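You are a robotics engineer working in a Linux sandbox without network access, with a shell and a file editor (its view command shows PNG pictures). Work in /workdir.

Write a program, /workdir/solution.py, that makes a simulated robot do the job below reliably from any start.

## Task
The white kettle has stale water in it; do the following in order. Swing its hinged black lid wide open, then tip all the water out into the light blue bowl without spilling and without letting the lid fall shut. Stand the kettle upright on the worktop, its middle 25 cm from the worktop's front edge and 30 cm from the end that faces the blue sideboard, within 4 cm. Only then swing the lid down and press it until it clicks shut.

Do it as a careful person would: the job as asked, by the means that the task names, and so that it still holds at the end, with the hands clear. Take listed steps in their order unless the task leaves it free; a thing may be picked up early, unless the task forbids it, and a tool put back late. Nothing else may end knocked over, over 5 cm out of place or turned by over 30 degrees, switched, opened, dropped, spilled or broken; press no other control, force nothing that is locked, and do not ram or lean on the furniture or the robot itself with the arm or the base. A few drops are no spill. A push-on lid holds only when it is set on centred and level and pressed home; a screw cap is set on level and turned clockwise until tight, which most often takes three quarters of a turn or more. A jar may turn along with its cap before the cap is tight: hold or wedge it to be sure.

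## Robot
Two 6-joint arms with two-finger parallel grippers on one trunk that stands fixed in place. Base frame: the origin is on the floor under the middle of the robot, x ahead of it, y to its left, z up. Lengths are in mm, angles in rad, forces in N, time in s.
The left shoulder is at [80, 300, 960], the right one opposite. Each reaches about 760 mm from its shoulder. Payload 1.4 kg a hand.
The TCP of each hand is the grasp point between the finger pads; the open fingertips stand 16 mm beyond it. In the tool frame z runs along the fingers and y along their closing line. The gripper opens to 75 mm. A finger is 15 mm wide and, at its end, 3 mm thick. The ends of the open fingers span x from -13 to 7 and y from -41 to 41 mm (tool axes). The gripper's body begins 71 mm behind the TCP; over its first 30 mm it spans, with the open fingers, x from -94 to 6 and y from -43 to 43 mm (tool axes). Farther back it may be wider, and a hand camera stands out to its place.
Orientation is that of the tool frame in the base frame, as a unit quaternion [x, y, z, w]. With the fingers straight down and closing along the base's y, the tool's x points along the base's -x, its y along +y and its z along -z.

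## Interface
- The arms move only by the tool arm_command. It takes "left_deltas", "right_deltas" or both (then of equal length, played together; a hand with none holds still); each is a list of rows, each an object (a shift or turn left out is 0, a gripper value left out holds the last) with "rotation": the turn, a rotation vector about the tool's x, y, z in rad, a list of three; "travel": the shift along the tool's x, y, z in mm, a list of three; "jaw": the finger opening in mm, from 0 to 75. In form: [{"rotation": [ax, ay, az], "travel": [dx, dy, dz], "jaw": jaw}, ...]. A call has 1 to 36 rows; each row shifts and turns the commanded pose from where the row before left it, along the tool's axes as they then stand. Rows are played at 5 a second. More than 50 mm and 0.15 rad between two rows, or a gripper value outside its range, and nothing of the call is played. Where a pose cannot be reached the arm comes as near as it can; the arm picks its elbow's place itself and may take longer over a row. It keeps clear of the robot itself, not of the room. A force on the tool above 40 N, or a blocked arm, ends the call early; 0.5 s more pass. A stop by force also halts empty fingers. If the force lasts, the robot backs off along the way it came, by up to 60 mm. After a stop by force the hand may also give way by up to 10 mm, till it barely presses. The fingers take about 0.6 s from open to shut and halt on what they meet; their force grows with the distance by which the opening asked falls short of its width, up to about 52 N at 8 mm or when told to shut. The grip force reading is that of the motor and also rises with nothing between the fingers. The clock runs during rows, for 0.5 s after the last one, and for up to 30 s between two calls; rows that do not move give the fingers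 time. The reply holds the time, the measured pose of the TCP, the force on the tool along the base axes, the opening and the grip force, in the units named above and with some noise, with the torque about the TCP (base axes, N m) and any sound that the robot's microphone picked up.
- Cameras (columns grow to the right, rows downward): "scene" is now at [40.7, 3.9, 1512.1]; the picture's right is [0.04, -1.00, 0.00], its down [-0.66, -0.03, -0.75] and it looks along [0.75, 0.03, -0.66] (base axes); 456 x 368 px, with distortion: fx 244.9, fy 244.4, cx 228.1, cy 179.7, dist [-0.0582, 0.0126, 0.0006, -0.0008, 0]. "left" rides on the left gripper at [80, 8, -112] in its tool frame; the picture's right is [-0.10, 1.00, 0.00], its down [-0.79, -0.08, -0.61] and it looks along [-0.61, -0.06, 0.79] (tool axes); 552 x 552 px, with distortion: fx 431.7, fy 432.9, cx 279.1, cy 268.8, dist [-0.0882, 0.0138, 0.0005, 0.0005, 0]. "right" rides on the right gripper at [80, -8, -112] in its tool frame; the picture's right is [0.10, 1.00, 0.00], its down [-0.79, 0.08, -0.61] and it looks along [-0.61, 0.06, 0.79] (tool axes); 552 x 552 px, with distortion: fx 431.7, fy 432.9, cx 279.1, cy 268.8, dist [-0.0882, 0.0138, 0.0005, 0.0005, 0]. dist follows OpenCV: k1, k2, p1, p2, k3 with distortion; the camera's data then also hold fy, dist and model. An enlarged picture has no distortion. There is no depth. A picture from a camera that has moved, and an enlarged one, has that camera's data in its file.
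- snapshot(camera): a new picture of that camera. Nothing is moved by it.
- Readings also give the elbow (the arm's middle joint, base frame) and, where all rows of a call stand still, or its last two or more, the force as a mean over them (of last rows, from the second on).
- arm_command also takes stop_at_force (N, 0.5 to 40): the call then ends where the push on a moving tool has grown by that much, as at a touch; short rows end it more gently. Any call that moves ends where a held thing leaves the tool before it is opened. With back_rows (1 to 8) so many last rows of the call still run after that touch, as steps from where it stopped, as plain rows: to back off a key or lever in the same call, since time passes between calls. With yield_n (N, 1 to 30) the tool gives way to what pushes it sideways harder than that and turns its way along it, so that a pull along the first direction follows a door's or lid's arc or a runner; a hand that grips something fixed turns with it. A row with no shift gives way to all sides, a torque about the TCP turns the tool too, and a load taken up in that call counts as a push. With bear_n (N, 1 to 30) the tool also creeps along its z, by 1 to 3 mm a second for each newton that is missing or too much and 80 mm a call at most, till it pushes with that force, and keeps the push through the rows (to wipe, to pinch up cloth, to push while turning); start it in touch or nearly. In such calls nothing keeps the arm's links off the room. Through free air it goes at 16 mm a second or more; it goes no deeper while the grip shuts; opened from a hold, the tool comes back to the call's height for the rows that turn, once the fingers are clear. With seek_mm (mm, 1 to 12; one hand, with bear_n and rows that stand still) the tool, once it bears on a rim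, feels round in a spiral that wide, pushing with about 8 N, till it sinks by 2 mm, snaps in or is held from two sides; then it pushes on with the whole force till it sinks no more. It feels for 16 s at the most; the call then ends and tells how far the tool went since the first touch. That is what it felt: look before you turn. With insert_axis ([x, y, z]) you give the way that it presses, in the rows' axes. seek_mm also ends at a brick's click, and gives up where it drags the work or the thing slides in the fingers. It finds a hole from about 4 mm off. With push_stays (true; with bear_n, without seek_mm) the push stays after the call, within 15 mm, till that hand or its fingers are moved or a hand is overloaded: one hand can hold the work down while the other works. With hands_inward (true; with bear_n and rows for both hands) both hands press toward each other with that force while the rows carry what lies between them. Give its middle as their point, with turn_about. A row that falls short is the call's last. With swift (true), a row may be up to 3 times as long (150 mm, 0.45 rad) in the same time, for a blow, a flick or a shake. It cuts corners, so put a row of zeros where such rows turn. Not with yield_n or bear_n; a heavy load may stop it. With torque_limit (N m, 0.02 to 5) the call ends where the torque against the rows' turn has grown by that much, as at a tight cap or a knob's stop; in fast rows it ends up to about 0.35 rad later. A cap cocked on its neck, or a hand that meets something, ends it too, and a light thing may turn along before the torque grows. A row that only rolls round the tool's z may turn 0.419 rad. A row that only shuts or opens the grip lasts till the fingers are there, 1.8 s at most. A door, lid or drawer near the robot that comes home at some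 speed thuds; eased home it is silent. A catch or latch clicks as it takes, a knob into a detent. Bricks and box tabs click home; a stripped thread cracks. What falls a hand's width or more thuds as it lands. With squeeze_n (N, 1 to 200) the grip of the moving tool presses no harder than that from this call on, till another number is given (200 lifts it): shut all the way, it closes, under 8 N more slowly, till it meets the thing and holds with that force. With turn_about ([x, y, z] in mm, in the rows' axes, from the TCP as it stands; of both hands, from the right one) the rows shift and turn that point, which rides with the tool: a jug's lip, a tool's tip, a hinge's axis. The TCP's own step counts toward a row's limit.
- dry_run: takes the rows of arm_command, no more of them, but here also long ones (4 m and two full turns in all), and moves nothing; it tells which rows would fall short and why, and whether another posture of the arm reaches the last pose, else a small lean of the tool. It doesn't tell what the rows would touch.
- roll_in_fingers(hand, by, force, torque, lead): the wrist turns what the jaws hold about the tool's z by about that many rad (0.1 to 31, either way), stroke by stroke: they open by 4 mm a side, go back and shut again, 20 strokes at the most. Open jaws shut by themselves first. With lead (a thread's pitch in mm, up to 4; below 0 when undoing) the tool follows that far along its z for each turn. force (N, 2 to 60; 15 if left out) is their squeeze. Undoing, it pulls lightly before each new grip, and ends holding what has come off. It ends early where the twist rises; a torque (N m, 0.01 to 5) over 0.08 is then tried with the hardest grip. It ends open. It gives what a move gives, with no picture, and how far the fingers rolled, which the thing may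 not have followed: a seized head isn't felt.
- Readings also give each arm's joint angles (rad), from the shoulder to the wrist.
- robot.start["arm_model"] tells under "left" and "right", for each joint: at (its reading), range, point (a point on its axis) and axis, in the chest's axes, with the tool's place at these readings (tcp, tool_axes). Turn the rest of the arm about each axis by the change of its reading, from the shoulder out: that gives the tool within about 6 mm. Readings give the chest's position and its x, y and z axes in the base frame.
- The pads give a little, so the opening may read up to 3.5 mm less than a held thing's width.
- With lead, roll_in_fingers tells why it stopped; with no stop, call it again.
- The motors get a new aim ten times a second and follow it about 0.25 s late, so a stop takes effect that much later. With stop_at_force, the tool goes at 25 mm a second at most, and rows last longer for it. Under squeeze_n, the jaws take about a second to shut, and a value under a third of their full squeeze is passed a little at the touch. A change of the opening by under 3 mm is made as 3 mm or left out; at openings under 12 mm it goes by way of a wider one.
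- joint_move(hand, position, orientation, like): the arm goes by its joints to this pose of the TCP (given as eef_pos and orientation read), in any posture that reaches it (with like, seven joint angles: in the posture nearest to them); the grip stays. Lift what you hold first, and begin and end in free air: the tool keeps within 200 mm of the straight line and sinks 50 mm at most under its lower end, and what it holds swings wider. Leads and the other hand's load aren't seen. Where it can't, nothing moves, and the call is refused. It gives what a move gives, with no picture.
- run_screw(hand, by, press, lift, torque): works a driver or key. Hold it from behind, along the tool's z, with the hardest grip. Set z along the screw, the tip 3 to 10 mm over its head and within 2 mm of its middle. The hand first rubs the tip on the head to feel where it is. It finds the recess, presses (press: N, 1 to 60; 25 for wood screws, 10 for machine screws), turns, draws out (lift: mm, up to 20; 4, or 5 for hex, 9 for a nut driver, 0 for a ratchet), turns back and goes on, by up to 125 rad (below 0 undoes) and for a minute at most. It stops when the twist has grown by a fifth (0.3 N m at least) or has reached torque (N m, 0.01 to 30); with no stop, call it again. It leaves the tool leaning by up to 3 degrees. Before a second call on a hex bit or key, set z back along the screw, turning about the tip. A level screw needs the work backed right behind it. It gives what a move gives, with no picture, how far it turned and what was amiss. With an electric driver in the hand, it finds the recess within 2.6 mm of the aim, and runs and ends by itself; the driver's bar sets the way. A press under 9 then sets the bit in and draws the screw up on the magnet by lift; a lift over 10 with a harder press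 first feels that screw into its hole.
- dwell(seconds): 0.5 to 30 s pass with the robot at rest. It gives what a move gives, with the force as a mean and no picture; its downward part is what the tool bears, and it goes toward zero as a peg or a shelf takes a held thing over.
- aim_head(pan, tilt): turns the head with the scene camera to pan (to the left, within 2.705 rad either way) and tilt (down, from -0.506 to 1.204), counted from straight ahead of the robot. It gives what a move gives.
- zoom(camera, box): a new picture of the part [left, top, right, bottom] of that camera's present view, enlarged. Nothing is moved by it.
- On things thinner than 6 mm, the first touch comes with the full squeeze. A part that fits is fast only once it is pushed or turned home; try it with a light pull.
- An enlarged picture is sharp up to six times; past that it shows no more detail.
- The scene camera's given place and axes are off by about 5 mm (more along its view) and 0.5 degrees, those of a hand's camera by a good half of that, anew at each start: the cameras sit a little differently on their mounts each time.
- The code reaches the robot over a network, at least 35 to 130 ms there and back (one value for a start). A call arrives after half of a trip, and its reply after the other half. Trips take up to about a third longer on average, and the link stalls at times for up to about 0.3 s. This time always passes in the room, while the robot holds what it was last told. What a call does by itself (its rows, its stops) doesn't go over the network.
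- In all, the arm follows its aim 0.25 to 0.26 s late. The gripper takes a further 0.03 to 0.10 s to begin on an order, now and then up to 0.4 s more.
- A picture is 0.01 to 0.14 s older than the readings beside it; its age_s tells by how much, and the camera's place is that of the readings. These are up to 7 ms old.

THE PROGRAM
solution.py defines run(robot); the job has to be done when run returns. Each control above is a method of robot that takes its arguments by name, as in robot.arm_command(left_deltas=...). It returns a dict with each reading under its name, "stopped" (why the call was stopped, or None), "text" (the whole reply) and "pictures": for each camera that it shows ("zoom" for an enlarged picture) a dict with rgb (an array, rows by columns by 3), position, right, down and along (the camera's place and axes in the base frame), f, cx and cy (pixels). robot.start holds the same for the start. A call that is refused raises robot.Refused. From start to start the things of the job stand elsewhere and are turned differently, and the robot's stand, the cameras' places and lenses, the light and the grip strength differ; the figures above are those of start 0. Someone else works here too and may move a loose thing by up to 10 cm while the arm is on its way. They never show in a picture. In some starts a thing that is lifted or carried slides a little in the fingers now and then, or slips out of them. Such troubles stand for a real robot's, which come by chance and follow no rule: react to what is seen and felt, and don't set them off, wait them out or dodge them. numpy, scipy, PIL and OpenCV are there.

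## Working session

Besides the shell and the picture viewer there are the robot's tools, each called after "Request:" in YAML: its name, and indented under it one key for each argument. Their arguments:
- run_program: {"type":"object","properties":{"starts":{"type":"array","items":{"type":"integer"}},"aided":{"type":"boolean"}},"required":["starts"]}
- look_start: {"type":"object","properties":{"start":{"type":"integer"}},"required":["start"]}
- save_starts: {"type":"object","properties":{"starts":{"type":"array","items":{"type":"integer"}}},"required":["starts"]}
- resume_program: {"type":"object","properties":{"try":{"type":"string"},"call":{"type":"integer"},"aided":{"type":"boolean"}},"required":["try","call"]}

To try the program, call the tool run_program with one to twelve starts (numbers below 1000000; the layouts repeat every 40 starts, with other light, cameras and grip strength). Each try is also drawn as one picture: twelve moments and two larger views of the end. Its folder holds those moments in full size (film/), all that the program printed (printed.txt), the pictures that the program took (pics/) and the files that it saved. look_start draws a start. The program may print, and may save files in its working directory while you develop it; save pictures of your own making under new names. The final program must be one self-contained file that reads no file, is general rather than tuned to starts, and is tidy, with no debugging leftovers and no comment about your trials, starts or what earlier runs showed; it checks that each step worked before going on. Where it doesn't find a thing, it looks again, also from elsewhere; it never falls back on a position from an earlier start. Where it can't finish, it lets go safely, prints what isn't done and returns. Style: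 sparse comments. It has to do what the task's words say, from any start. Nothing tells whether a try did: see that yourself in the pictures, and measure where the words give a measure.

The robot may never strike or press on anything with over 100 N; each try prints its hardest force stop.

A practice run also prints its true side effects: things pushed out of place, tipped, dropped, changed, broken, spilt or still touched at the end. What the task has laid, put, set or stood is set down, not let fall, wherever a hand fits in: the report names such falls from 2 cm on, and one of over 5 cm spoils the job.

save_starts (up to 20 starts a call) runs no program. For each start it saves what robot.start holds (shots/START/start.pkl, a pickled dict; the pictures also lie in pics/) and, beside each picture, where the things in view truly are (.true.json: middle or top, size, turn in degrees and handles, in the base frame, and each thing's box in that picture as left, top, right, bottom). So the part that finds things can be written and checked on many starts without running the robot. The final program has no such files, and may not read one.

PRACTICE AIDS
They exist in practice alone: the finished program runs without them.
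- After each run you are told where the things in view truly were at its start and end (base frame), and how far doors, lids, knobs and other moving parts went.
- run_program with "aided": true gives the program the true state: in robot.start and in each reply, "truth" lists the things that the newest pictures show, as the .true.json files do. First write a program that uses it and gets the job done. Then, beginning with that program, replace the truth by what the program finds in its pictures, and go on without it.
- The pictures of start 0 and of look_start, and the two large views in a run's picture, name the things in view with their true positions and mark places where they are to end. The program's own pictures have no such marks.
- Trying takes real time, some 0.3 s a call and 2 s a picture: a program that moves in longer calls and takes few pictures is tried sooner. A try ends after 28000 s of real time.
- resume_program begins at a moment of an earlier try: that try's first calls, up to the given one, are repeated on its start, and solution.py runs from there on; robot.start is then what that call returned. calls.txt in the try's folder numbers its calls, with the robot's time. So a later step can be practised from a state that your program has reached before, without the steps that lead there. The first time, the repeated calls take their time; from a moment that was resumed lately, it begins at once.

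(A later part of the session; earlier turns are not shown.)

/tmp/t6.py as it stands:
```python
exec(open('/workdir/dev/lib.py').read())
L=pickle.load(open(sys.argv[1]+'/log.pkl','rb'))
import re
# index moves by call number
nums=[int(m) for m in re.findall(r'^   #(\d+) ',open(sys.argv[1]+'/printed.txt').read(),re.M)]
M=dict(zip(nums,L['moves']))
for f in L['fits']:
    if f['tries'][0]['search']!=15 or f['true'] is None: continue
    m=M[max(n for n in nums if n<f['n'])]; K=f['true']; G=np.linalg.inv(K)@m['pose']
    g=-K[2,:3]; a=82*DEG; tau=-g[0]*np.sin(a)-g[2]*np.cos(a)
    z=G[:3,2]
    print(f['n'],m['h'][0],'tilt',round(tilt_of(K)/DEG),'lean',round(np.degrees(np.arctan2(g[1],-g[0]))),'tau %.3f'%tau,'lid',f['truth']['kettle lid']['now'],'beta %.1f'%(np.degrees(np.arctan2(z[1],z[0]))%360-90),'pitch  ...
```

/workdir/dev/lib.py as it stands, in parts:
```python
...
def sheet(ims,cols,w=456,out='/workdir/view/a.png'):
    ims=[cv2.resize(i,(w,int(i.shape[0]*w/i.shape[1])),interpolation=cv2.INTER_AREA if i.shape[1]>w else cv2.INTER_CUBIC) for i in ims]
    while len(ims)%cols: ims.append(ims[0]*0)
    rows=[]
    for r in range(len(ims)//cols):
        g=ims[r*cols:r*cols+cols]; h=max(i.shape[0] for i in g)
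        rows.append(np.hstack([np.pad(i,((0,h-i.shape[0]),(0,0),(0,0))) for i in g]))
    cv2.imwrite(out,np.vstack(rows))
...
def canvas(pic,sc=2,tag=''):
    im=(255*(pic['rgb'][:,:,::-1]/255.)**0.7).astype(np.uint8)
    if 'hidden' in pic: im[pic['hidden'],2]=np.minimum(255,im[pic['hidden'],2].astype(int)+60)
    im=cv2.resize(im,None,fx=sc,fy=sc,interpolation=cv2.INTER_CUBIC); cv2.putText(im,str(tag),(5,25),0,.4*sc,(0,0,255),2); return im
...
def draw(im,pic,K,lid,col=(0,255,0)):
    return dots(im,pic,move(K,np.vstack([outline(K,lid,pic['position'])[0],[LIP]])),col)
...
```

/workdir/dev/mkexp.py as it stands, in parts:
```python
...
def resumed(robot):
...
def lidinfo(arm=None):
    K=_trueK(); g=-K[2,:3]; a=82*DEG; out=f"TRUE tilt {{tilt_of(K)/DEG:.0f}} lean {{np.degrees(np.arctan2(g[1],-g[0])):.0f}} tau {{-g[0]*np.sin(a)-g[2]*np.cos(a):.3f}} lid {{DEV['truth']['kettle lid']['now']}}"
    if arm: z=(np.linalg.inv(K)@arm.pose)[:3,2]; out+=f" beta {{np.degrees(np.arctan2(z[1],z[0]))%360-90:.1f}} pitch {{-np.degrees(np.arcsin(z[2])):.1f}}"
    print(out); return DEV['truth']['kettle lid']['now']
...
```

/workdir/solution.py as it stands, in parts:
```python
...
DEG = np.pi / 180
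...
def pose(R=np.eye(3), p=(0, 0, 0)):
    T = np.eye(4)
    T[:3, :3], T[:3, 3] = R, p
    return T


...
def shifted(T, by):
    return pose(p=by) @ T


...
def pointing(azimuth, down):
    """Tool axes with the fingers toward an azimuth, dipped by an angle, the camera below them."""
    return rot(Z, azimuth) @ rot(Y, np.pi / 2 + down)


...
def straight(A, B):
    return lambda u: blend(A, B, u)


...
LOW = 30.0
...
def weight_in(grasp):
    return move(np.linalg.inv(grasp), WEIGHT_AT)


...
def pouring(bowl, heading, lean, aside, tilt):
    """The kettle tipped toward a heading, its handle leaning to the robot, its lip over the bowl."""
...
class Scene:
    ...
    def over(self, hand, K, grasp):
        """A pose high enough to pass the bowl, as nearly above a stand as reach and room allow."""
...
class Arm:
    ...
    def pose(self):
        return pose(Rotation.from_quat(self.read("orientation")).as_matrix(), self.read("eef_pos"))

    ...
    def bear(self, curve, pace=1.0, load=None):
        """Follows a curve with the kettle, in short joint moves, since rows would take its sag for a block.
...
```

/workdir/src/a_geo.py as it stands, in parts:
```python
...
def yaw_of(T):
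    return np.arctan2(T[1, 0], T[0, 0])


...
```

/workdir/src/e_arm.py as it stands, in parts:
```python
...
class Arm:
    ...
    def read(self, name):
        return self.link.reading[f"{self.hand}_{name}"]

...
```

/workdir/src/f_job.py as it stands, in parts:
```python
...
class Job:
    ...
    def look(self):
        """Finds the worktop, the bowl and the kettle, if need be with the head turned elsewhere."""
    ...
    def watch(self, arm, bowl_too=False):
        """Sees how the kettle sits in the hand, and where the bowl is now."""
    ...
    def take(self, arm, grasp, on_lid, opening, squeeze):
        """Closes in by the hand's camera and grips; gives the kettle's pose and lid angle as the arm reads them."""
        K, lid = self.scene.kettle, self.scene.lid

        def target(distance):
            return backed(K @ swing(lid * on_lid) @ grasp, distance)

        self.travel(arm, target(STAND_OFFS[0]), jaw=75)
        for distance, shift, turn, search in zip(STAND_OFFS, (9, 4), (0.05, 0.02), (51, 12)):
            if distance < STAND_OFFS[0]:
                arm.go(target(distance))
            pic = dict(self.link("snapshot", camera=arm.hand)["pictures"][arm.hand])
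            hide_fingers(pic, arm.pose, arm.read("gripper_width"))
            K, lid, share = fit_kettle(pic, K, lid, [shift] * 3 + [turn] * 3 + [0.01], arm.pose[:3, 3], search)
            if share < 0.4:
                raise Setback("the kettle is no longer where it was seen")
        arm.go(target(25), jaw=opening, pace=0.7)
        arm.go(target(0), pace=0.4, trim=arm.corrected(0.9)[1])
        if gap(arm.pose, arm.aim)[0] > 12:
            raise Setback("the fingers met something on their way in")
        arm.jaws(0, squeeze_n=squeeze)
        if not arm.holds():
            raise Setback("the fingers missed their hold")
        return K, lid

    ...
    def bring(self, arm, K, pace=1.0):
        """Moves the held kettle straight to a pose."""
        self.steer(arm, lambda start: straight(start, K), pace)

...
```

View /workdir/runs/021_start13/film.png

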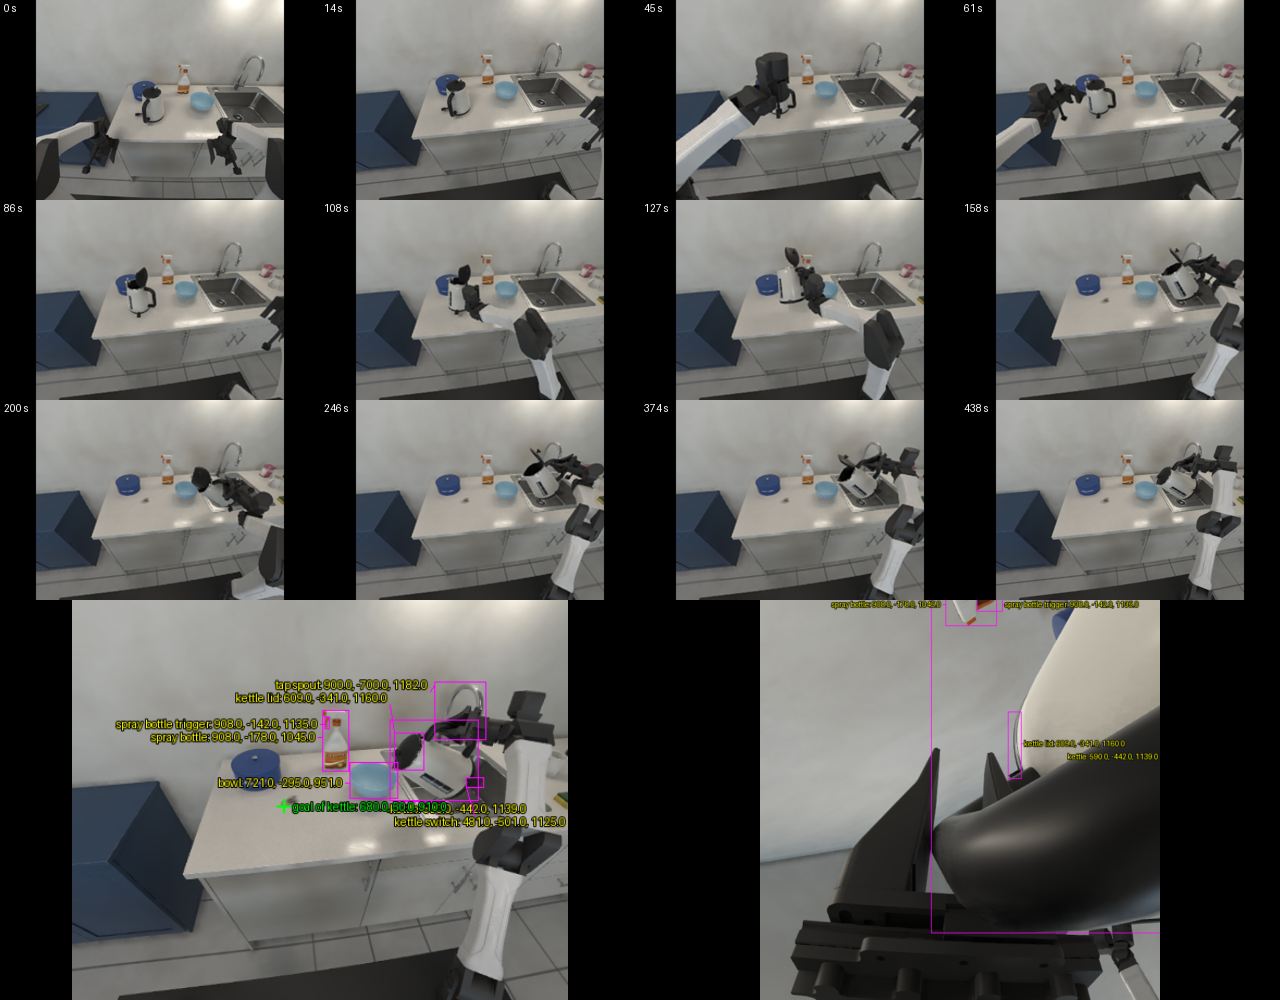

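```bash
cd /workdir && python3 -c "
exec(open('dev/lib.py').read())
import glob
a=cv2.imread('runs/021_start13/film/07_158s.png'); print(a.shape)
h,w=a.shape[:2]
b=a[int(h*.35):int(h*.65),int(w*.25):int(w*.55)]
g=lambda i:(255*(i/255.)**0.55).astype(np.uint8)
sheet([b,g(cv2.imread('runs/021_start13/pics/057_right.png')),g(cv2.imread('runs/021_start13/pics/078_zoom.png')),g(cv2.imread('runs/021_start13/pics/087_zoom.png'))],2,w=700)
"; cat runs/021_start13/pics/../printed.txt | tail -3 | cut -c1-100; ls runs/021_start13/pics | tail -30
```

```text
(400, 640, 3)
   #193 t409 r 0r p[ 616 -433 1242] e[-3  1  1][0 0 0] ld1.24 lag73 F[ -7   3 -13] w22.5 | z160 t63 
TRUE tilt 63 lean -1 tau 0.945 lid 80.6 beta 39.9 pitch -42.2
TRUE tilt 63 lean -1 tau 0.945 lid -0.0 beta 39.9 pitch -42.1
157_zoom.json
157_zoom.png
164_zoom.json
164_zoom.png
191_zoom.json
191_zoom.png
196_zoom.json
196_zoom.png
197_zoom.json
197_zoom.png
202_zoom.json
202_zoom.png
203_zoom.json
203_zoom.png
208_zoom.json
208_zoom.png
209_zoom.json
209_zoom.png
214_zoom.json
214_zoom.png
215_zoom.json
215_zoom.png
220_zoom.json
220_zoom.png
221_zoom.json
221_zoom.png
226_zoom.json
226_zoom.png
227_zoom.json
227_zoom.png
```

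View /workdir/view/a.png

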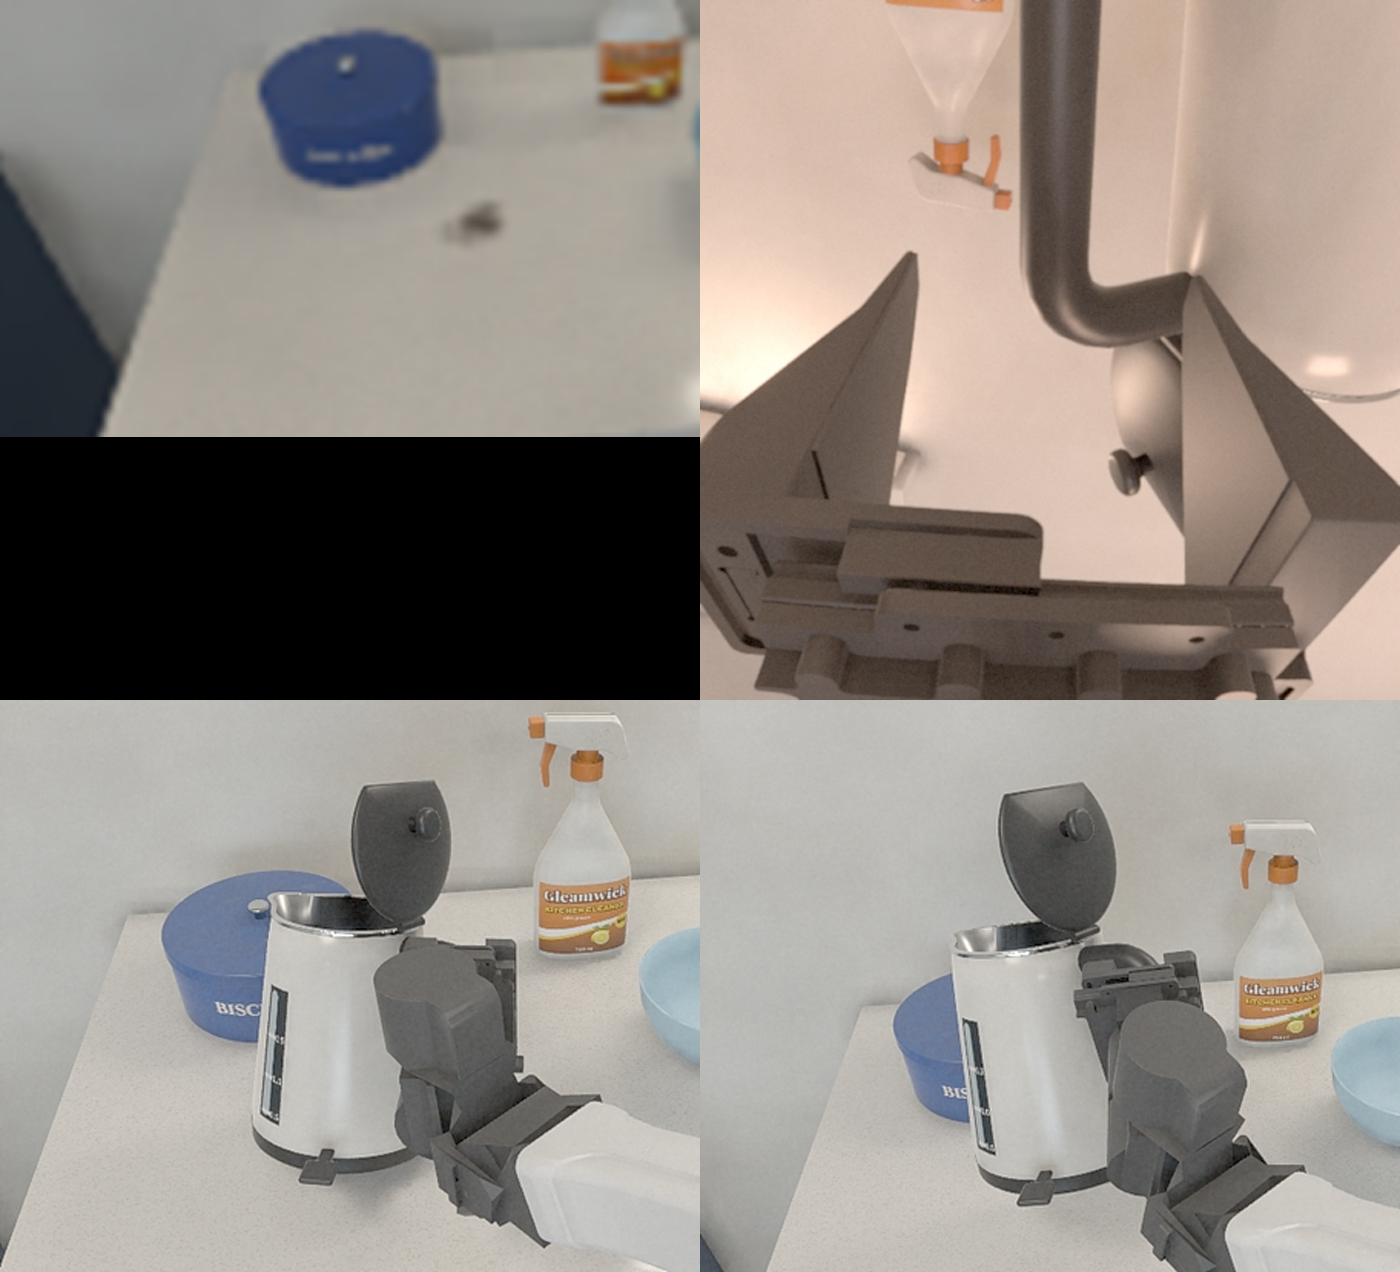

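```bash
cd /workdir
cat > dev/exp14.py <<'E'
BETA,PITCH,DEPTH,HEIGHT=30,8,42,120
def _grasp(b,p,d,h):
    R=pointing((90+b)*DEG,p*DEG); return pose(R,np.array([122.5,0,h])+d*R[:,2])
def run(robot):
    job=resumed(robot); job.look(); arm,scene=job.arms['right'],job.scene
    g=_grasp(BETA,PITCH,DEPTH,HEIGHT)
    global STAND_OFFS
    STAND_OFFS=(125+28,65+28)
    K,lid=job.take(arm,g,False,48,200)
    print('grip',arm.read('grip_force'))
    job.link('snapshot',camera='right')
    K=scene.kettle
    arm.grasp=np.linalg.inv(K)@arm.aim; arm.load_at=weight_in(arm.grasp)
    arm.bear(straight(arm.aim,shifted(arm.aim,LOW/2*Z)),load=1.0)
    job.bring(arm,shifted(K,LOW*Z),pace=0.3); job.watch(arm)
    job.bring(arm,scene.over('right',K,arm.grasp)); job.watch(arm); lidinfo(arm); time.sleep(15); job.watch(arm); lidinfo(arm)
    job.link('snapshot',camera='right')
    bowl=np.array([620,-100,940.])
    P=lambda ln,th: pouring(bowl,85*DEG,ln*DEG,0,th*DEG)
    job.bring(arm,P(0,20)); job.watch(arm)
    for ln,th in ((20,45),(30,65),(40,65),(50,65),(60,65)):
        job.bring(arm,P(ln,th),pace=0.8); lidinfo(arm); time.sleep(10); job.watch(arm); lidinfo(arm)
    job.link('snapshot',camera='right')
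E
sed -i 's/arm.go(target(25), jaw=opening, pace=0.7)/arm.go(target(STAND_OFFS[1] - 40), jaw=opening, pace=0.7)/' src/f_job.py
python3 dev/mkexp.py runs/021_start13 39 dev/exp14.py; tail -30 solution.py | head -5
```

```text
    job.turn_head(VIEWS[0]) if False else None
    job.view=VIEWS[0]; job.turn_head(VIEWS[0])
    return job
def lidinfo(arm=None):
    K=_trueK(); g=-K[2,:3]; a=82*DEG; out=f"TRUE tilt {tilt_of(K)/DEG:.0f} lean {np.degrees(np.arctan2(g[1],-g[0])):.0f} tau {-g[0]*np.sin(a)-g[2]*np.cos(a):.3f} lid {DEV['truth']['kettle lid']['now']}"
```

Request:
resume_program:
  try: "021_start13"
  call: 39
  aided: true

```text
start 13: the program ran to its end; ended at 240 s after 100 calls; force stops 0; side effects: kettle tipped; kettle is still touched; picture: runs/022_start13/film.png
truly, at the start (base frame, mm): kettle lid middle [632.0, 70.0, 1109.0], turned to -0.0 degrees (shut 0.0, open 82.0); kettle middle [605.0, 79.0, 1008.0], turned 162.0 degrees; bowl middle [721.0, -295.0, 951.0], turned 62.0 degrees; left sink counter worktop top [738.0, -27.0, 910.0], turned -90.0 degrees; kettle switch middle [612.0, 178.0, 932.0], turned to -0.0 degrees (shut 0.0, open 14.0)
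truly, at the end (base frame, mm): kettle lid middle [517.0, -69.0, 1099.0], turned to 81.2 degrees (shut 0.0, open 82.0); kettle middle [511.0, -217.0, 1038.0], turned -173.0 degrees; bowl middle [721.0, -295.0, 951.0], turned 62.0 degrees; spray bottle trigger middle [908.0, -142.0, 1135.0], turned to -0.0 degrees (shut 0.0, open 20.0); spray bottle middle [908.0, -178.0, 1045.0], turned -90.0 degrees
truly, parts that move: kettle lid turns from 0 (shut) to 82 (open) degrees: -0 at the start, -0 to 82 on the way, 81.2 at the end; kettle switch turns from 0 (shut) to 14 (open) degrees: -0 at the start, -0 to -0 on the way, -0 at the end; spray bottle trigger turns from 0 (shut) to 20 (open) degrees: -0 at the start, -0 to -0 on the way, -0 at the end
7  1 -5] w21.0 | z153 t65 ln-33 lid81.0 b34 p-10
   #123 t198 r 0r p[ 528 -245 1220] e[0 1 0][0 0 0] ld1.23 lag129 F[10  2 -6] w21.0 | z150 t65 ln-34 lid81.0 b34 p-10
   #124 t199 r 0r p[ 522 -246 1219] e[0 0 0][0 0 0] ld1.23 lag127 F[ 9  3 -5] w21.0 | z149 t65 ln-37 lid81.0 b34 p-10
   #125 t200 r 0r p[ 516 -246 1217] e[0 0 1][0 0 0] ld1.24 lag125 F[ 9  3 -6] w21.0 | z149 t65 ln-38 lid81.0 b34 p-10
   #126 t201 r 0r p[ 509 -244 1213] e[-1  1 -1][0 0 0] ld1.24 lag124 F[ 6  2 -7] w21.0 | z147 t65 ln-40 lid81.0 b34 p-10
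TRUE tilt 65 lean -40 tau 0.744 lid 81.0 beta 33.7 pitch -9.7
  watch K(545,-316,143 y-158 t65) lip-bowl [-110.  179.  168.] shares [0.72] moved [-2  1 -3][0 1 0] | true (543,-319,145 y-159 t65) err [ 0  3 -2][0 0 1] lid 81.1
TRUE tilt 65 lean -40 tau 0.752 lid 81.1 beta 33.0 pitch -10.1
   #128 t212 r 0r p[ 503 -242 1212] e[-1  1  0][0 0 0] ld1.24 lag119 F[ 7  1 -7] w21.0 | z146 t65 ln-42 lid81.1 b33 p-10
   #129 t213 r 0r p[ 496 -241 1212] e[-2  0  4][0 0 0] ld1.25 lag113 F[ 4  0 -8] w21.0 | z148 t65 ln-45 lid81.1 b33 p-10
   #130 t214 r 0r p[ 488 -240 1210] e[-4 -1  6][ 0 -1  0] ld1.25 lag106 F[ 1 -1 -5] w21.0 | z149 t65 ln-47 lid81.1 b33 p-10
   #131 t215 r 0r p[ 483 -239 1207] e[-4 -1  6][ 0 -1  0] ld1.24 lag100 F[ 2 -1 -6] w21.0 | z149 t65 ln-50 lid81.2 b33 p-10
   #132 t215 r 0r p[ 478 -236 1201] e[-3 -1  3][0 0 1] ld1.24 lag98 F[ 2 -1 -6] w21.0 | z144 t65 ln-51 lid81.2 b33 p-10
TRUE tilt 65 lean -51 tau 0.620 lid 81.2 beta 33.5 pitch -9.8
  watch K(535,-314,141 y-166 t65) lip-bowl [-108.  176.  176.] shares [0.71] moved [ 2 -3  0][-1  0 -1] | true (533,-315,143 y-167 t65) err [ 2  2 -3][0 0 0] lid 81.3
TRUE tilt 65 lean -51 tau 0.627 lid 81.3 beta 33.2 pitch -10.6
   #134 t227 r 0r p[ 474 -234 1195] e[-2 -1  2][0 0 1] ld1.25 lag94 F[ 2 -1 -7] w21.0 | z139 t65 ln-53 lid81.3 b33 p-11
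   #135 t228 r 0r p[ 469 -229 1185] e[ 0  1 -2][0 0 0] ld1.24 lag91 F[ 2 -1 -7] w21.0 | z132 t65 ln-55 lid81.3 b33 p-10
   #136 t228 r 0r p[ 472 -220 1159] e[  9   7 -22][-3  6  1] ld1.24 lag88 F[ 0 -2 -6] w21.0 | z107 t69 ln-51 lid81.3 b33 p-10
   #137 t229 r 0r p[ 477 -210 1132] e[ 19  14 -43][-7 12  2] ld1.35 lag86 F[  1  -1 -10] w21.0 | z82 t73 ln-48 lid81.2 b33 p-10
TRUE tilt 73 lean -48 tau 0.676 lid 81.2 beta 32.9 pitch -10.5
  watch K(523,-306,80 y-173 t73) lip-bowl [-115.  184.   84.] shares [0.76] moved [-1  1 -2][0 1 0] | true (519,-307,81 y-172 t73) err [ 4  0 -2][ 0 -1  0] lid 81.2
TRUE tilt 73 lean -47 tau 0.689 lid 81.2 beta 31.9 pitch -10.6
```

```bash
cd /workdir && grep -v "^   #" runs/022_start13/printed.txt | cut -c1-200; grep "^   #" runs/022_start13/printed.txt | head -32 | cut -c1-160; python3 /tmp/t6.py runs/022_start13;  python3 -c "
exec(open('dev/lib.py').read())
g=lambda i:(255*(i/255.)**0.55).astype(np.uint8)
fs=sorted(glob.glob('runs/022_start13/pics/*_right.png'))[-3:]+sorted(glob.glob('runs/022_start13/pics/*_zoom.png'))[-7::3]
sheet([g(cv2.imread(f)) for f in fs],3,w=500)
"
```

```text
  find_worktop [426. 344.] score 0.69 0.5
  find_bowl [ 725. -297.] score 0.49 [721.0, -295.0, 951.0]
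LOOK K(650,67,0 y-121 t0) lid 82 shares [0.85, 0.72, 0.71] goal [679.  46.] off 37 ready 1.69 | true (649,67,0 y-121 t0) lid 81.9
  hand fit share 0.76 moved [-5  5  8][-2 -2 -1] lid 82
  hand fit share 0.64 moved [ 1 -2  0][0 0 0] lid 82
grip 59.9
  watch K(656,68,16 y-128 t9) lip-bowl [  4. 411. 210.] shares [0.74, 0.72, 0.65] moved [ 33 -24   2][ 6  5 -7] | true (655,67,14 y-128 t9) err [-4  0  4][ 0 -1  0] lid 81.8
  watch K(635,67,118 y-120 t5) lip-bowl [-31. 435. 309.] shares [0.78] moved [  1   4 -14][-1  6  1] | true (633,66,117 y-122 t7) err [-4  1  3][ 0 -1  1] lid 81.8
TRUE tilt 7 lean 51 tau 0.212 lid 81.8 beta 35.3 pitch -6.5
  watch K(629,66,119 y-121 t8) lip-bowl [-27. 435. 306.] shares [0.81] moved [ 3  0 -3][0 3 0] | true (628,64,119 y-122 t8) err [-1  1  0][1 0 1] lid 81.7
TRUE tilt 8 lean 49 tau 0.232 lid 81.7 beta 35.3 pitch -8.0
  watch K(597,-257,178 y-94 t18) lip-bowl [-108.  174.  341.] shares [0.84] moved [-2 -2 10][3 3 0] | true (593,-260,182 y-96 t19) err [ 2  0 -2][1 1 1] lid 81.5
TRUE tilt 47 lean -19 tau 0.774 lid 81.2 beta 33.8 pitch -10.1
  watch K(566,-300,123 y-122 t46) lip-bowl [-110.  186.  204.] shares [0.74] moved [ -3   9 -12][-1  1 -1] | true (563,-303,125 y-123 t46) err [ 0  3 -1][0 0 1] lid 81.1
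TRUE tilt 46 lean -19 tau 0.773 lid 81.1 beta 33.9 pitch -10.6
TRUE tilt 66 lean -30 tau 0.837 lid 81.0 beta 33.8 pitch -9.9
  watch K(560,-315,150 y-148 t65) lip-bowl [-110.  185.  167.] shares [0.69] moved [-2  8 -4][-1  0  1] | true (558,-317,152 y-148 t66) err [ 1  2 -2][0 0 0] lid 81.0
TRUE tilt 66 lean -30 tau 0.840 lid 81.0 beta 33.3 pitch -9.8
TRUE tilt 65 lean -40 tau 0.744 lid 81.0 beta 33.7 pitch -9.7
  watch K(545,-316,143 y-158 t65) lip-bowl [-110.  179.  168.] shares [0.72] moved [-2  1 -3][0 1 0] | true (543,-319,145 y-159 t65) err [ 0  3 -2][0 0 1] lid 81.1
TRUE tilt 65 lean -40 tau 0.752 lid 81.1 beta 33.0 pitch -10.1
TRUE tilt 65 lean -51 tau 0.620 lid 81.2 beta 33.5 pitch -9.8
  watch K(535,-314,141 y-166 t65) lip-bowl [-108.  176.  176.] shares [0.71] moved [ 2 -3  0][-1  0 -1] | true (533,-315,143 y-167 t65) err [ 2  2 -3][0 0 0] lid 81.3
TRUE tilt 65 lean -51 tau 0.627 lid 81.3 beta 33.2 pitch -10.6
TRUE tilt 73 lean -48 tau 0.676 lid 81.2 beta 32.9 pitch -10.5
  watch K(523,-306,80 y-173 t73) lip-bowl [-115.  184.   84.] shares [0.76] moved [-1  1 -2][0 1 0] | true (519,-307,81 y-172 t73) err [ 4  0 -2][ 0 -1  0] lid 81.2
TRUE tilt 73 lean -47 tau 0.689 lid 81.2 beta 31.9 pitch -10.6
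   #43 t96 r 25r p[ 477  -38 1047] e[ 1 -4  1][0 0 0] ld0.00 lag4 F[-1 -3  0] w75.0
   #45 t98 r 4r p[ 530  -35 1046] e[-3 -1  1][0 0 0] ld0.00 lag3 F[-4 -3 -1] w75.0
   #47 t99 r 4r p[ 571  -38 1043] e[-2  0  2][0 0 0] ld0.00 lag3 F[-7 -3  0] w48.0
   #48 t102 r 8r p[ 623  -35 1034] e[-3  5 -1][0 0 1] ld0.00 lag7 F[-11  -5  -1] w48.0
   #49 t103 r 1r p[ 624  -38 1033] e[-2  1 -3][-2  1  1] ld0.00 lag5 F[-4 -3  0] w21.5
   #51 t104 r 0r p[ 624  -38 1034] e[-2  1 -3][-2  1  1] ld0.11 lag17 F[-3 -1  0] w21.5 | z7 t5 ln120 lid82.0 b35 p4
   #52 t104 r 0r p[ 624  -38 1036] e[-2  2 -3][-2  1  1] ld0.22 lag33 F[-8 -4 -4] w21.5 | z6 t5 ln111 lid81.9 b35 p4
   #53 t105 r 0r p[ 625  -38 1037] e[-1  2 -4][-3  1  1] ld0.33 lag49 F[-11  -7  -6] w21.5 | z6 t5 ln106 lid81.9 b35 p4
   #54 t106 r 0r p[ 625  -38 1038] e[-1  1 -4][-2  1  1] ld0.44 lag66 F[-7 -4 -8] w21.5 | z6 t5 ln105 lid81.9 b35 p4
   #55 t107 r 0r p[ 625  -38 1040] e[-1  1 -4][-2  1  1] ld0.56 lag82 F[-4 -2 -8] w21.5 | z6 t5 ln105 lid81.9 b35 p4
   #56 t108 r 0r p[ 626  -39 1041] e[ 0  1 -4][-3  2  1] ld0.67 lag99 F[-7 -4 -9] w21.5 | z7 t5 ln99 lid81.9 b35 p4
   #57 t109 r 0r p[ 626  -39 1042] e[ 0  1 -5][-3  2  1] ld0.78 lag115 F[ -7  -5 -11] w21.5 | z7 t5 ln99 lid81.9 b35 p4
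   #58 t110 r 0r p[ 626  -38 1045] e[ 0  1 -4][-2  2  1] ld0.89 lag131 F[ -7  -6 -11] w21.5 | z8 t6 ln92 lid81.9 b35 p2
   #59 t110 r 0r p[ 628  -39 1048] e[ 2  1 -2][-2  2  1] ld1.00 lag145 F[ -4  -3 -13] w21.2 | z9 t8 ln86 lid81.9 b35 p1
   #60 t111 r 0r p[ 627  -38 1050] e[ 1  1 -4][-1  2  1] ld1.04 lag148 F[ -3  -3 -13] w21.2 | z10 t9 ln83 lid81.8 b35 p-0
   #61 t112 r 0r p[ 627  -38 1051] e[ 1  1 -7][-2  2  0] ld1.07 lag152 F[ -4  -2 -13] w21.2 | z11 t9 ln83 lid81.8 b35 p-0
   #62 t113 r 0r p[ 628  -39 1052] e[  2   1 -10][-2  2  0] ld1.10 lag157 F[ -2  -1 -14] w21.2 | z11 t9 ln83 lid81.8 b35 p-0
   #63 t114 r 0r p[ 628  -38 1054] e[  2   1 -12][-1  2  0] ld1.12 lag161 F[ -3  -2 -15] w21.2 | z14 t9 ln82 lid81.8 b35 p-1
   #65 t117 r 0r p[ 627  -38 1067] e[  2   1 -13][-1  1  0] ld1.14 lag170 F[ -1   0 -14] w21.2 | z26 t9 ln82 lid81.8 b36 p-2
   #66 t118 r 0r p[ 626  -38 1087] e[ 3  0 -8][0 1 0] ld1.16 lag169 F[  1   1 -15] w21.2 | z43 t9 ln77 lid81.8 b35 p-3
   #67 t119 r 0r p[ 625  -37 1104] e[ 2  0 -5][ 0  0 -1] ld1.16 lag169 F[  1   0 -14] w21.2 | z59 t8 ln75 lid81.8 b36 p-4
   #68 t120 r 0r p[ 624  -37 1121] e[ 3 -1 -3][ 0  0 -1] ld1.16 lag168 F[ -5  -4 -16] w21.2 | z75 t8 ln70 lid81.8 b35 p-5
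   #69 t120 r 0r p[ 621  -36 1137] e[ 1 -1 -1][0 0 0] ld1.16 lag168 F[  4   1 -13] w21.2 | z88 t7 ln60 lid81.8 b36 p-5
   #70 t121 r 0r p[ 619  -34 1153] e[1 0 0][0 0 0] ld1.16 lag168 F[  4   2 -14] w21.2 | z103 t6 ln56 lid81.8 b36 p-5
   #71 t122 r 0r p[ 618  -33 1169] e[1 0 1][0 0 0] ld1.16 lag167 F[ -6  -3 -16] w21.2 | z117 t7 ln51 lid81.8 b35 p-7
   #75 t139 r 0r p[ 618  -45 1182] e[-1  3 10][ 1 -1  0] ld1.16 lag155 F[  6   4 -10] w21.2 | z128 t8 ln47 lid81.7 b35 p-9
   #76 t140 r 0r p[ 619  -62 1182] e[0 1 6][0 0 0] ld1.15 lag156 F[  4   2 -11] w21.2 | z127 t9 ln40 lid81.7 b35 p-9
   #77 t140 r 0r p[ 620  -78 1186] e[0 0 5][0 0 0] ld1.15 lag156 F[10  6 -6] w21.2 | z129 t9 ln37 lid81.7 b35 p-9
   #78 t141 r 0r p[ 621  -94 1190] e[0 0 6][0 0 0] ld1.15 lag153 F[ 9  5 -8] w21.2 | z132 t10 ln34 lid81.7 b35 p-9
   #79 t142 r 0r p[ 622 -110 1192] e[ 0 -1  3][0 0 0] ld1.15 lag154 F[  7   3 -10] w21.2 | z132 t11 ln29 lid81.7 b35 p-9
   #80 t143 r 0r p[ 622 -123 1194] e[-1  1  1][0 0 0] ld1.15 lag154 F[ -2  -1 -14] w21.2 | z135 t11 ln28 lid81.7 b35 p-9
   #81 t144 r 0r p[ 624 -139 1202] e[ 0 -1  5][ 0 -1  0] ld1.15 lag148 F[  7   2 -10] w21.2 | z141 t11 ln24 lid81.7 b35 p-9
64 r tilt 9 lean 82 tau 0.159 lid 81.8 beta 35.4 pitch -0.9 roll -8.1 tcp [103.  22. 133.]
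72 r tilt 7 lean 51 tau 0.212 lid 81.8 beta 35.3 pitch -6.5 roll -7.9 tcp [102.  26. 137.]
73 r tilt 8 lean 49 tau 0.232 lid 81.7 beta 35.3 pitch -8.0 roll -7.5 tcp [101.  28. 134.]
94 r tilt 19 lean 6 tau 0.446 lid 81.5 beta 35.0 pitch -9.2 roll -10.8 tcp [ 98.  33. 132.]
110 r tilt 46 lean -19 tau 0.773 lid 81.1 beta 33.9 pitch -10.6 roll -11.0 tcp [109.  37. 136.]
121 r tilt 66 lean -30 tau 0.840 lid 81.0 beta 33.3 pitch -9.8 roll -10.6 tcp [113.  40. 131.]
127 r tilt 65 lean -40 tau 0.752 lid 81.1 beta 33.0 pitch -10.1 roll -10.3 tcp [114.  41. 131.]
133 r tilt 65 lean -51 tau 0.627 lid 81.3 beta 33.2 pitch -10.6 roll -9.7 tcp [113.  41. 129.]
138 r tilt 73 lean -47 tau 0.689 lid 81.2 beta 31.9 pitch -10.6 roll -9.7 tcp [114.  41. 128.]
```

View /workdir/view/a.png

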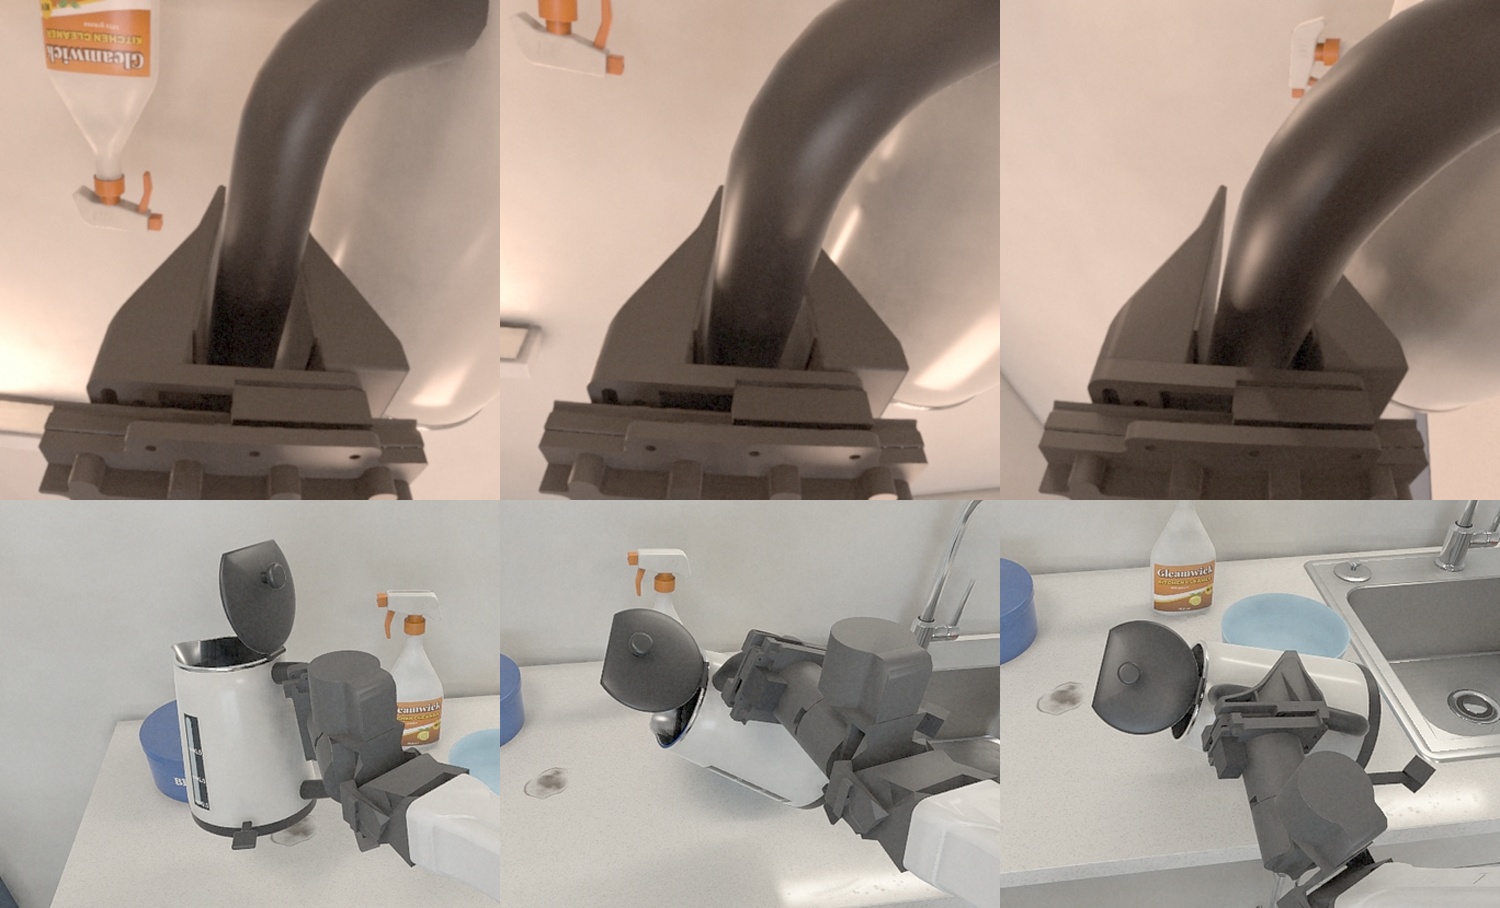

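```bash
cd /workdir
cat > /tmp/v1.py <<'E'
exec(open('/workdir/dev/lib.py').read())
def load(run):
    L=pickle.load(open(run+'/log.pkl','rb'))
    for f in L['fits']:
        p=dict(f['pic']); p['rgb']=cv2.imdecode(f['png'],1); h,w=p['rgb'].shape[:2]; p['hidden']=np.unpackbits(f['hidden'])[:h*w].reshape(h,w)>0; f['P']=p
    return L
if __name__=='__main__':
    ims=[]
    for a in sys.argv[3:]:
        run,idx=a.split(':'); L=load(glob.glob('/workdir/runs/'+run+'*')[0])
        for i in idx.split(','):
            f=L['fits'][int(i)]; t=max(f['tries'],key=lambda t:t['share'])
            im=canvas(f['P'],2,f"{run} {i} n{f['n']} {t['share']:.2f} lid{t['lid']/DEG:.0f}"); draw(im,f['P'],t['K'],t['lid']); ims.append(im)
            print(run,i,f['n'],[(round(t['share'],2),round(t['lid0']/DEG),round(t['lid']/DEG),round(yaw_of(t['K'])/DEG)) for t in f['tries']],f['truth'].get('kettle lid',{}).get('now'))
    sheet(ims,int(sys.argv[1]),int(sys.argv[2]))
E
cp /tmp/v1.py dev/fits.py
grep -v "^   #" runs/021_start7/printed.txt | cut -c1-170 | head -30;  grep -v "^   #" runs/021_start63/printed.txt | cut -c1-170 | head -24; head -60 runs/021_start0/printed.txt | cut -c1-170
```

```text
  find_worktop [426. 457.] score 0.76 0.0
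  find_bowl [ 638. -207.] score 0.55 [639.0, -210.0, 951.0]
LOOK K(579,237,0 y-73 t0) lid 0 shares [0.8, 0.6, 0.59] goal [676. 157.] off 114 ready 0.80 | true (584,231,0 y-73 t0) lid -0.0
OPEN_LID 
  hand fit share 0.51 moved [  2  -8 -19][ 1  3 -1] lid 0
  hand fit share 0.47 moved [1 1 0][ 0 -1  0] lid 0
  find_bowl [ 637. -207.] score 0.55 [639.0, -210.0, 951.0]
LOOK K(580,238,0 y-73 t0) lid 0 shares [0.77, 0.71, 0.69] goal [676. 157.] off 114 ready 0.79 | true (584,231,0 y-73 t0) lid 82.0
OPEN_LID 
  hand fit share 0.37 moved [  4   1 -23][-2  1  0] lid -0
Setback: the kettle is no longer where it was seen.
  find_bowl [ 637. -207.] score 0.55 [639.0, -210.0, 951.0]
LOOK K(580,238,0 y-73 t0) lid 0 shares [0.78, 0.72, 0.69] goal [676. 157.] off 114 ready 0.79 | true (584,231,0 y-73 t0) lid 82.0
OPEN_LID 
  hand fit share 0.32 moved [  4  -1 -23][-2  1  0] lid -0
Setback: the kettle is no longer where it was seen.
  find_bowl [ 637. -207.] score 0.55 [639.0, -210.0, 951.0]
LOOK K(580,238,0 y-73 t0) lid 0 shares [0.77, 0.71, 0.69] goal [676. 157.] off 114 ready 0.79 | true (584,231,0 y-73 t0) lid 82.0
OPEN_LID 
  hand fit share 0.13 moved [  1 -15 -18][ 1  3 -2] lid 0
Setback: the kettle is no longer where it was seen.
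  find_bowl [ 637. -207.] score 0.55 [639.0, -210.0, 951.0]
LOOK K(580,238,0 y-73 t0) lid 0 shares [0.77, 0.71, 0.69] goal [676. 157.] off 114 ready 0.79 | true (584,231,0 y-73 t0) lid 82.0
OPEN_LID 
  hand fit share 0.34 moved [  4   0 -23][-2  1  0] lid -0
Setback: the kettle is no longer where it was seen.
  find_bowl [ 637. -207.] score 0.55 [639.0, -210.0, 951.0]
LOOK K(580,238,0 y-73 t0) lid 0 shares [0.77, 0.69, 0.68] goal [676. 157.] off 114 ready 0.80 | true (584,231,0 y-73 t0) lid 82.0
OPEN_LID 
  hand fit share 0.36 moved [  4  -1 -23][-2  1 -1] lid -0
  find_worktop [423. 356.] score 0.65 0.5
  find_bowl [ 666. -226.] score 0.52 [666.0, -234.0, 951.0]
LOOK K(535,192,0 y-75 t0) lid 0 shares [0.8, 0.79, 0.58] goal [676.  58.] off 182 ready 1.00 | true (541,183,0 y-75 t0) lid -0.0
OPEN_LID 
  hand fit share 0.57 moved [  0 -15  -3][-3  1 -3] lid -0
  hand fit share 0.49 moved [ 1  3 -2][0 0 0] lid -0
  find_bowl [ 666. -226.] score 0.52 [666.0, -234.0, 951.0]
LOOK K(536,192,0 y-76 t0) lid 0 shares [0.77, 0.73, 0.69] goal [676.  58.] off 182 ready 1.00 | true (542,183,0 y-76 t0) lid 82.0
OPEN_LID 
  hand fit share 0.19 moved [ -1 -11   5][-1 -1 -2] lid -0
Setback: the kettle is no longer where it was seen.
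  find_bowl [ 666. -226.] score 0.52 [666.0, -234.0, 951.0]
LOOK K(536,192,0 y-76 t0) lid 0 shares [0.77, 0.73, 0.69] goal [676.  58.] off 182 ready 1.00 | true (542,183,0 y-76 t0) lid 82.0
OPEN_LID 
  hand fit share 0.19 moved [ -1 -11   5][-1 -1 -2] lid 0
Setback: the kettle is no longer where it was seen.
  find_bowl [ 666. -226.] score 0.53 [666.0, -234.0, 951.0]
LOOK K(536,192,0 y-76 t0) lid 0 shares [0.79, 0.74, 0.7] goal [676.  58.] off 182 ready 1.00 | true (542,183,0 y-76 t0) lid 82.0
OPEN_LID 
  hand fit share 0.20 moved [ -1 -11   5][-1 -1 -2] lid -0
Setback: the kettle is no longer where it was seen.
  find_bowl [ 667. -226.] score 0.53 [666.0, -234.0, 951.0]
LOOK K(536,192,0 y-76 t0) lid 0 shares [0.74, 0.74, 0.7] goal [676.  58.] off 182 ready 1.00 | true (542,183,0 y-76 t0) lid 82.0
OPEN_LID 
   #1 t2 l 6r p[ 251  329 1046] e[ 1 -1 -4][0 1 0] ld0.00 lag4 F[ 0  0 -4] w74.9
   #2 t5 l 14r p[ 273  551 1130] e[ 1 -2  0][0 0 0] ld0.00 lag2 F[3 0 2] w74.9
   #3 t6 l 0r p[ 272  552 1130] e[0 0 0][0 0 0] ld0.00 lag0 F[1 1 2] w74.9
   #4 t8 r 6r p[ 251 -329 1047] e[ 1  1 -3][0 0 0] ld0.00 lag4 F[ 0  2 -2] w74.9
   #5 t11 r 14r p[ 275 -552 1130] e[2 1 0][0 1 1] ld0.00 lag3 F[2 0 3] w74.9
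   #6 t12 r 0r p[ 273 -552 1130] e[1 1 0][0 1 0] ld0.00 lag1 F[2 0 2] w74.9
  find_worktop [433. 469.] score 0.73 0.0
  find_bowl [ 556. -194.] score 0.61 [549.0, -199.0, 951.0]
LOOK K(587,296,0 y6 t0) lid 1 shares [0.66, 0.57, 0.57] goal [683. 169.] off 152 ready -1.38 | true (585,284,0 y7 t0) lid -0.0
TWIST left(561,270,0 y-87 t0)
   #10 t23 l 17r p[ 482  206 1154] e[-1  2  1][0 0 0] ld0.00 lag2 F[-2  2  0] w74.9
  hand fit share 0.55 moved [  6 -14   4][-2 -2 -2] lid 1
   #12 t25 l 4r p[ 527  236 1154] e[-2  1  6][ 0 -1  0] ld0.00 lag6 F[ 0 -2  2] w74.9
  hand fit share 0.49 moved [-3  2  3][0 0 0] lid 1
   #14 t27 l 4r p[ 552  264 1147] e[-3 -1  1][0 0 0] ld0.00 lag3 F[-2 -1 -2] w44.9
   #15 t28 l 4r p[ 572  281 1142] e[-2  0  0][0 0 0] ld0.00 lag4 F[-5  1 -2] w44.9
   #16 t29 l 1r p[ 571  284 1143] e[-2  3  1][0 0 1] ld0.00 lag5 F[-5  1  0] w22.8
   #17 t34 l 19r p[ 569  291 1148] e[ 5 10  6][ 2 -1  2] ld0.00 lag11 F[ 1 -1  1] w22.8
   #18 t38 l 19r p[ 571  286 1145] e[ 9 10  3][ 2 -2  2] ld0.00 lag11 F[-3 -1  0] w22.8
   #19 t39 l 4r p[ 571  286 1146] e[0 0 0][0 0 0] ld0.00 lag1 F[2 2 1] w22.8
   #20 t40 l 1r p[ 571  286 1146] e[0 0 0][0 0 0] ld0.00 lag1 F[1 1 1] w44.9
   #21 t42 l 6r p[ 507  358 1155] e[ 4  1 -5][0 0 0] ld0.00 lag6 F[-1 -4 -3] w44.9
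   #22 t47 l 20r p[ 276  555 1134] e[4 2 4][ 0  0 -1] ld0.00 lag6 F[2 1 2] w44.9
   #23 t48 l 0r p[ 274  554 1133] e[2 1 3][0 0 0] ld0.00 lag4 F[1 1 3] w44.9
  find_bowl [ 556. -194.] score 0.61 [549.0, -199.0, 951.0]
LOOK K(587,281,0 y-81 t0) lid 3 shares [0.79, 0.5, 0.5] goal [683. 169.] off 136 ready -0.01 | true (583,267,0 y-83 t0) lid -0.0
TWIST left(587,251,0 y-90 t0)
   #26 t57 l 17r p[ 474  362 1156] e[-3  1 -1][0 0 1] ld0.00 lag3 F[-3 -1 -2] w74.9
  hand fit share 0.65 moved [-13 -16  11][-3 -1 -2] lid 3
   #28 t59 l 4r p[ 512  318 1155] e[-3  1 -1][0 1 0] ld0.00 lag4 F[-7 -2 -4] w74.9
  hand fit share 0.49 moved [1 1 0][0 0 0] lid 3
   #30 t61 l 4r p[ 546  296 1150] e[-4  1 -1][0 0 0] ld0.00 lag4 F[-4  0 -1] w44.9
   #31 t62 l 4r p[ 570  282 1146] e[-1  0 -1][0 0 0] ld0.00 lag4 F[-8  0 -4] w44.9
   #32 t64 l 1r p[ 571  284 1147] e[0 2 0][0 0 0] ld0.00 lag4 F[-4  0 -1] w22.8
   #33 t67 l 14r p[ 578  258 1147] e[ 5  6 -1][0 0 1] ld0.00 lag7 F[2 2 2] w22.8
   #34 t68 l 4r p[ 578  259 1147] e[0 1 0][0 0 0] ld0.00 lag1 F[0 0 1] w22.8
   #35 t69 l 1r p[ 578  259 1147] e[0 1 0][0 0 0] ld0.00 lag1 F[2 1 1] w44.6
   #36 t71 l 6r p[ 508  325 1158] e[ 4  1 -2][0 0 0] ld0.00 lag5 F[4 1 2] w44.6
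   #37 t76 l 19r p[ 275  553 1134] e[3 0 4][ 1  0 -1] ld0.00 lag5 F[1 0 2] w44.6
   #38 t76 l 0r p[ 275  553 1134] e[3 0 4][ 1  0 -1] ld0.00 lag4 F[ 0 -1  1] w44.6
  find_bowl [ 557. -194.] score 0.60 [549.0, -199.0, 951.0]
LOOK K(592,254,0 y-90 t0) lid 2 shares [0.8, 0.8, 0.57] goal [683. 169.] off 115 ready 0.82 | true (587,240,0 y-91 t0) lid -0.0
OPEN_LID 
   #41 t83 l 14r p[ 463  270 1145] e[-1  2  4][0 0 0] ld0.00 lag5 F[-1  0  1] w74.6
  hand fit share 0.73 moved [ -5 -19  19][-2 -2 -3] lid 2
   #43 t85 l 4r p[ 516  254 1153] e[-3  2 -2][0 1 1] ld0.00 lag4 F[-4  0 -2] w74.6
  hand fit share 0.66 moved [ 0  1 -1][0 0 0] lid 2
   #45 t87 l 4r p[ 557  252 1152] e[-3  0 -2][0 1 0] ld0.00 lag4 F[-8 -1 -4] w41.6
   #46 t88 l 4r p[ 584  253 1156] e[-1  2  2][0 0 0] ld0.00 lag3 F[-4  0 -2] w41.6
   #47 t90 l 1r p[ 585  253 1156] e[0 1 2][0 0 0] ld0.00 lag2 F[-3  0 -2] w0.0
Setback: the fingers missed their hold.
   #48 t92 l 4r p[ 585  253 1157] e[0 0 0][0 0 0] ld0.00 lag0 F[-1  0  0] w0.0
   #49 t93 l 1r p[ 585  253 1157] e[0 0 0][0 0 0] ld0.00 lag0 F[0 0 0] w49.5
   #50 t95 l 6r p[ 488  256 1157] e[3 0 2][ 0 -1  0] ld0.00 lag4 F[3 2 1] w49.5
   #51 t97 l 6r p[ 398  259 1290] e[ 3  0 -4][0 0 0] ld0.00 lag4 F[ 1  1 -3] w49.5
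   #52 t100 l 14r p[ 273  553 1134] e[1 1 4][1 0 0] ld0.00 lag4 F[1 1 2] w49.5
   #53 t101 l 0r p[ 273  553 1134] e[1 1 4][1 0 0] ld0.00 lag4 F[1 0 2] w49.5
  find_bowl [ 556. -194.] score 0.60 [549.0, -199.0, 951.0]
LOOK K(593,254,0 y-90 t0) lid 2 shares [0.8, 0.78, 0.55] goal [683. 169.] off 115 ready 0.82 | true (587,240,0 y-91 t0) lid -0.0
OPEN_LID 
```

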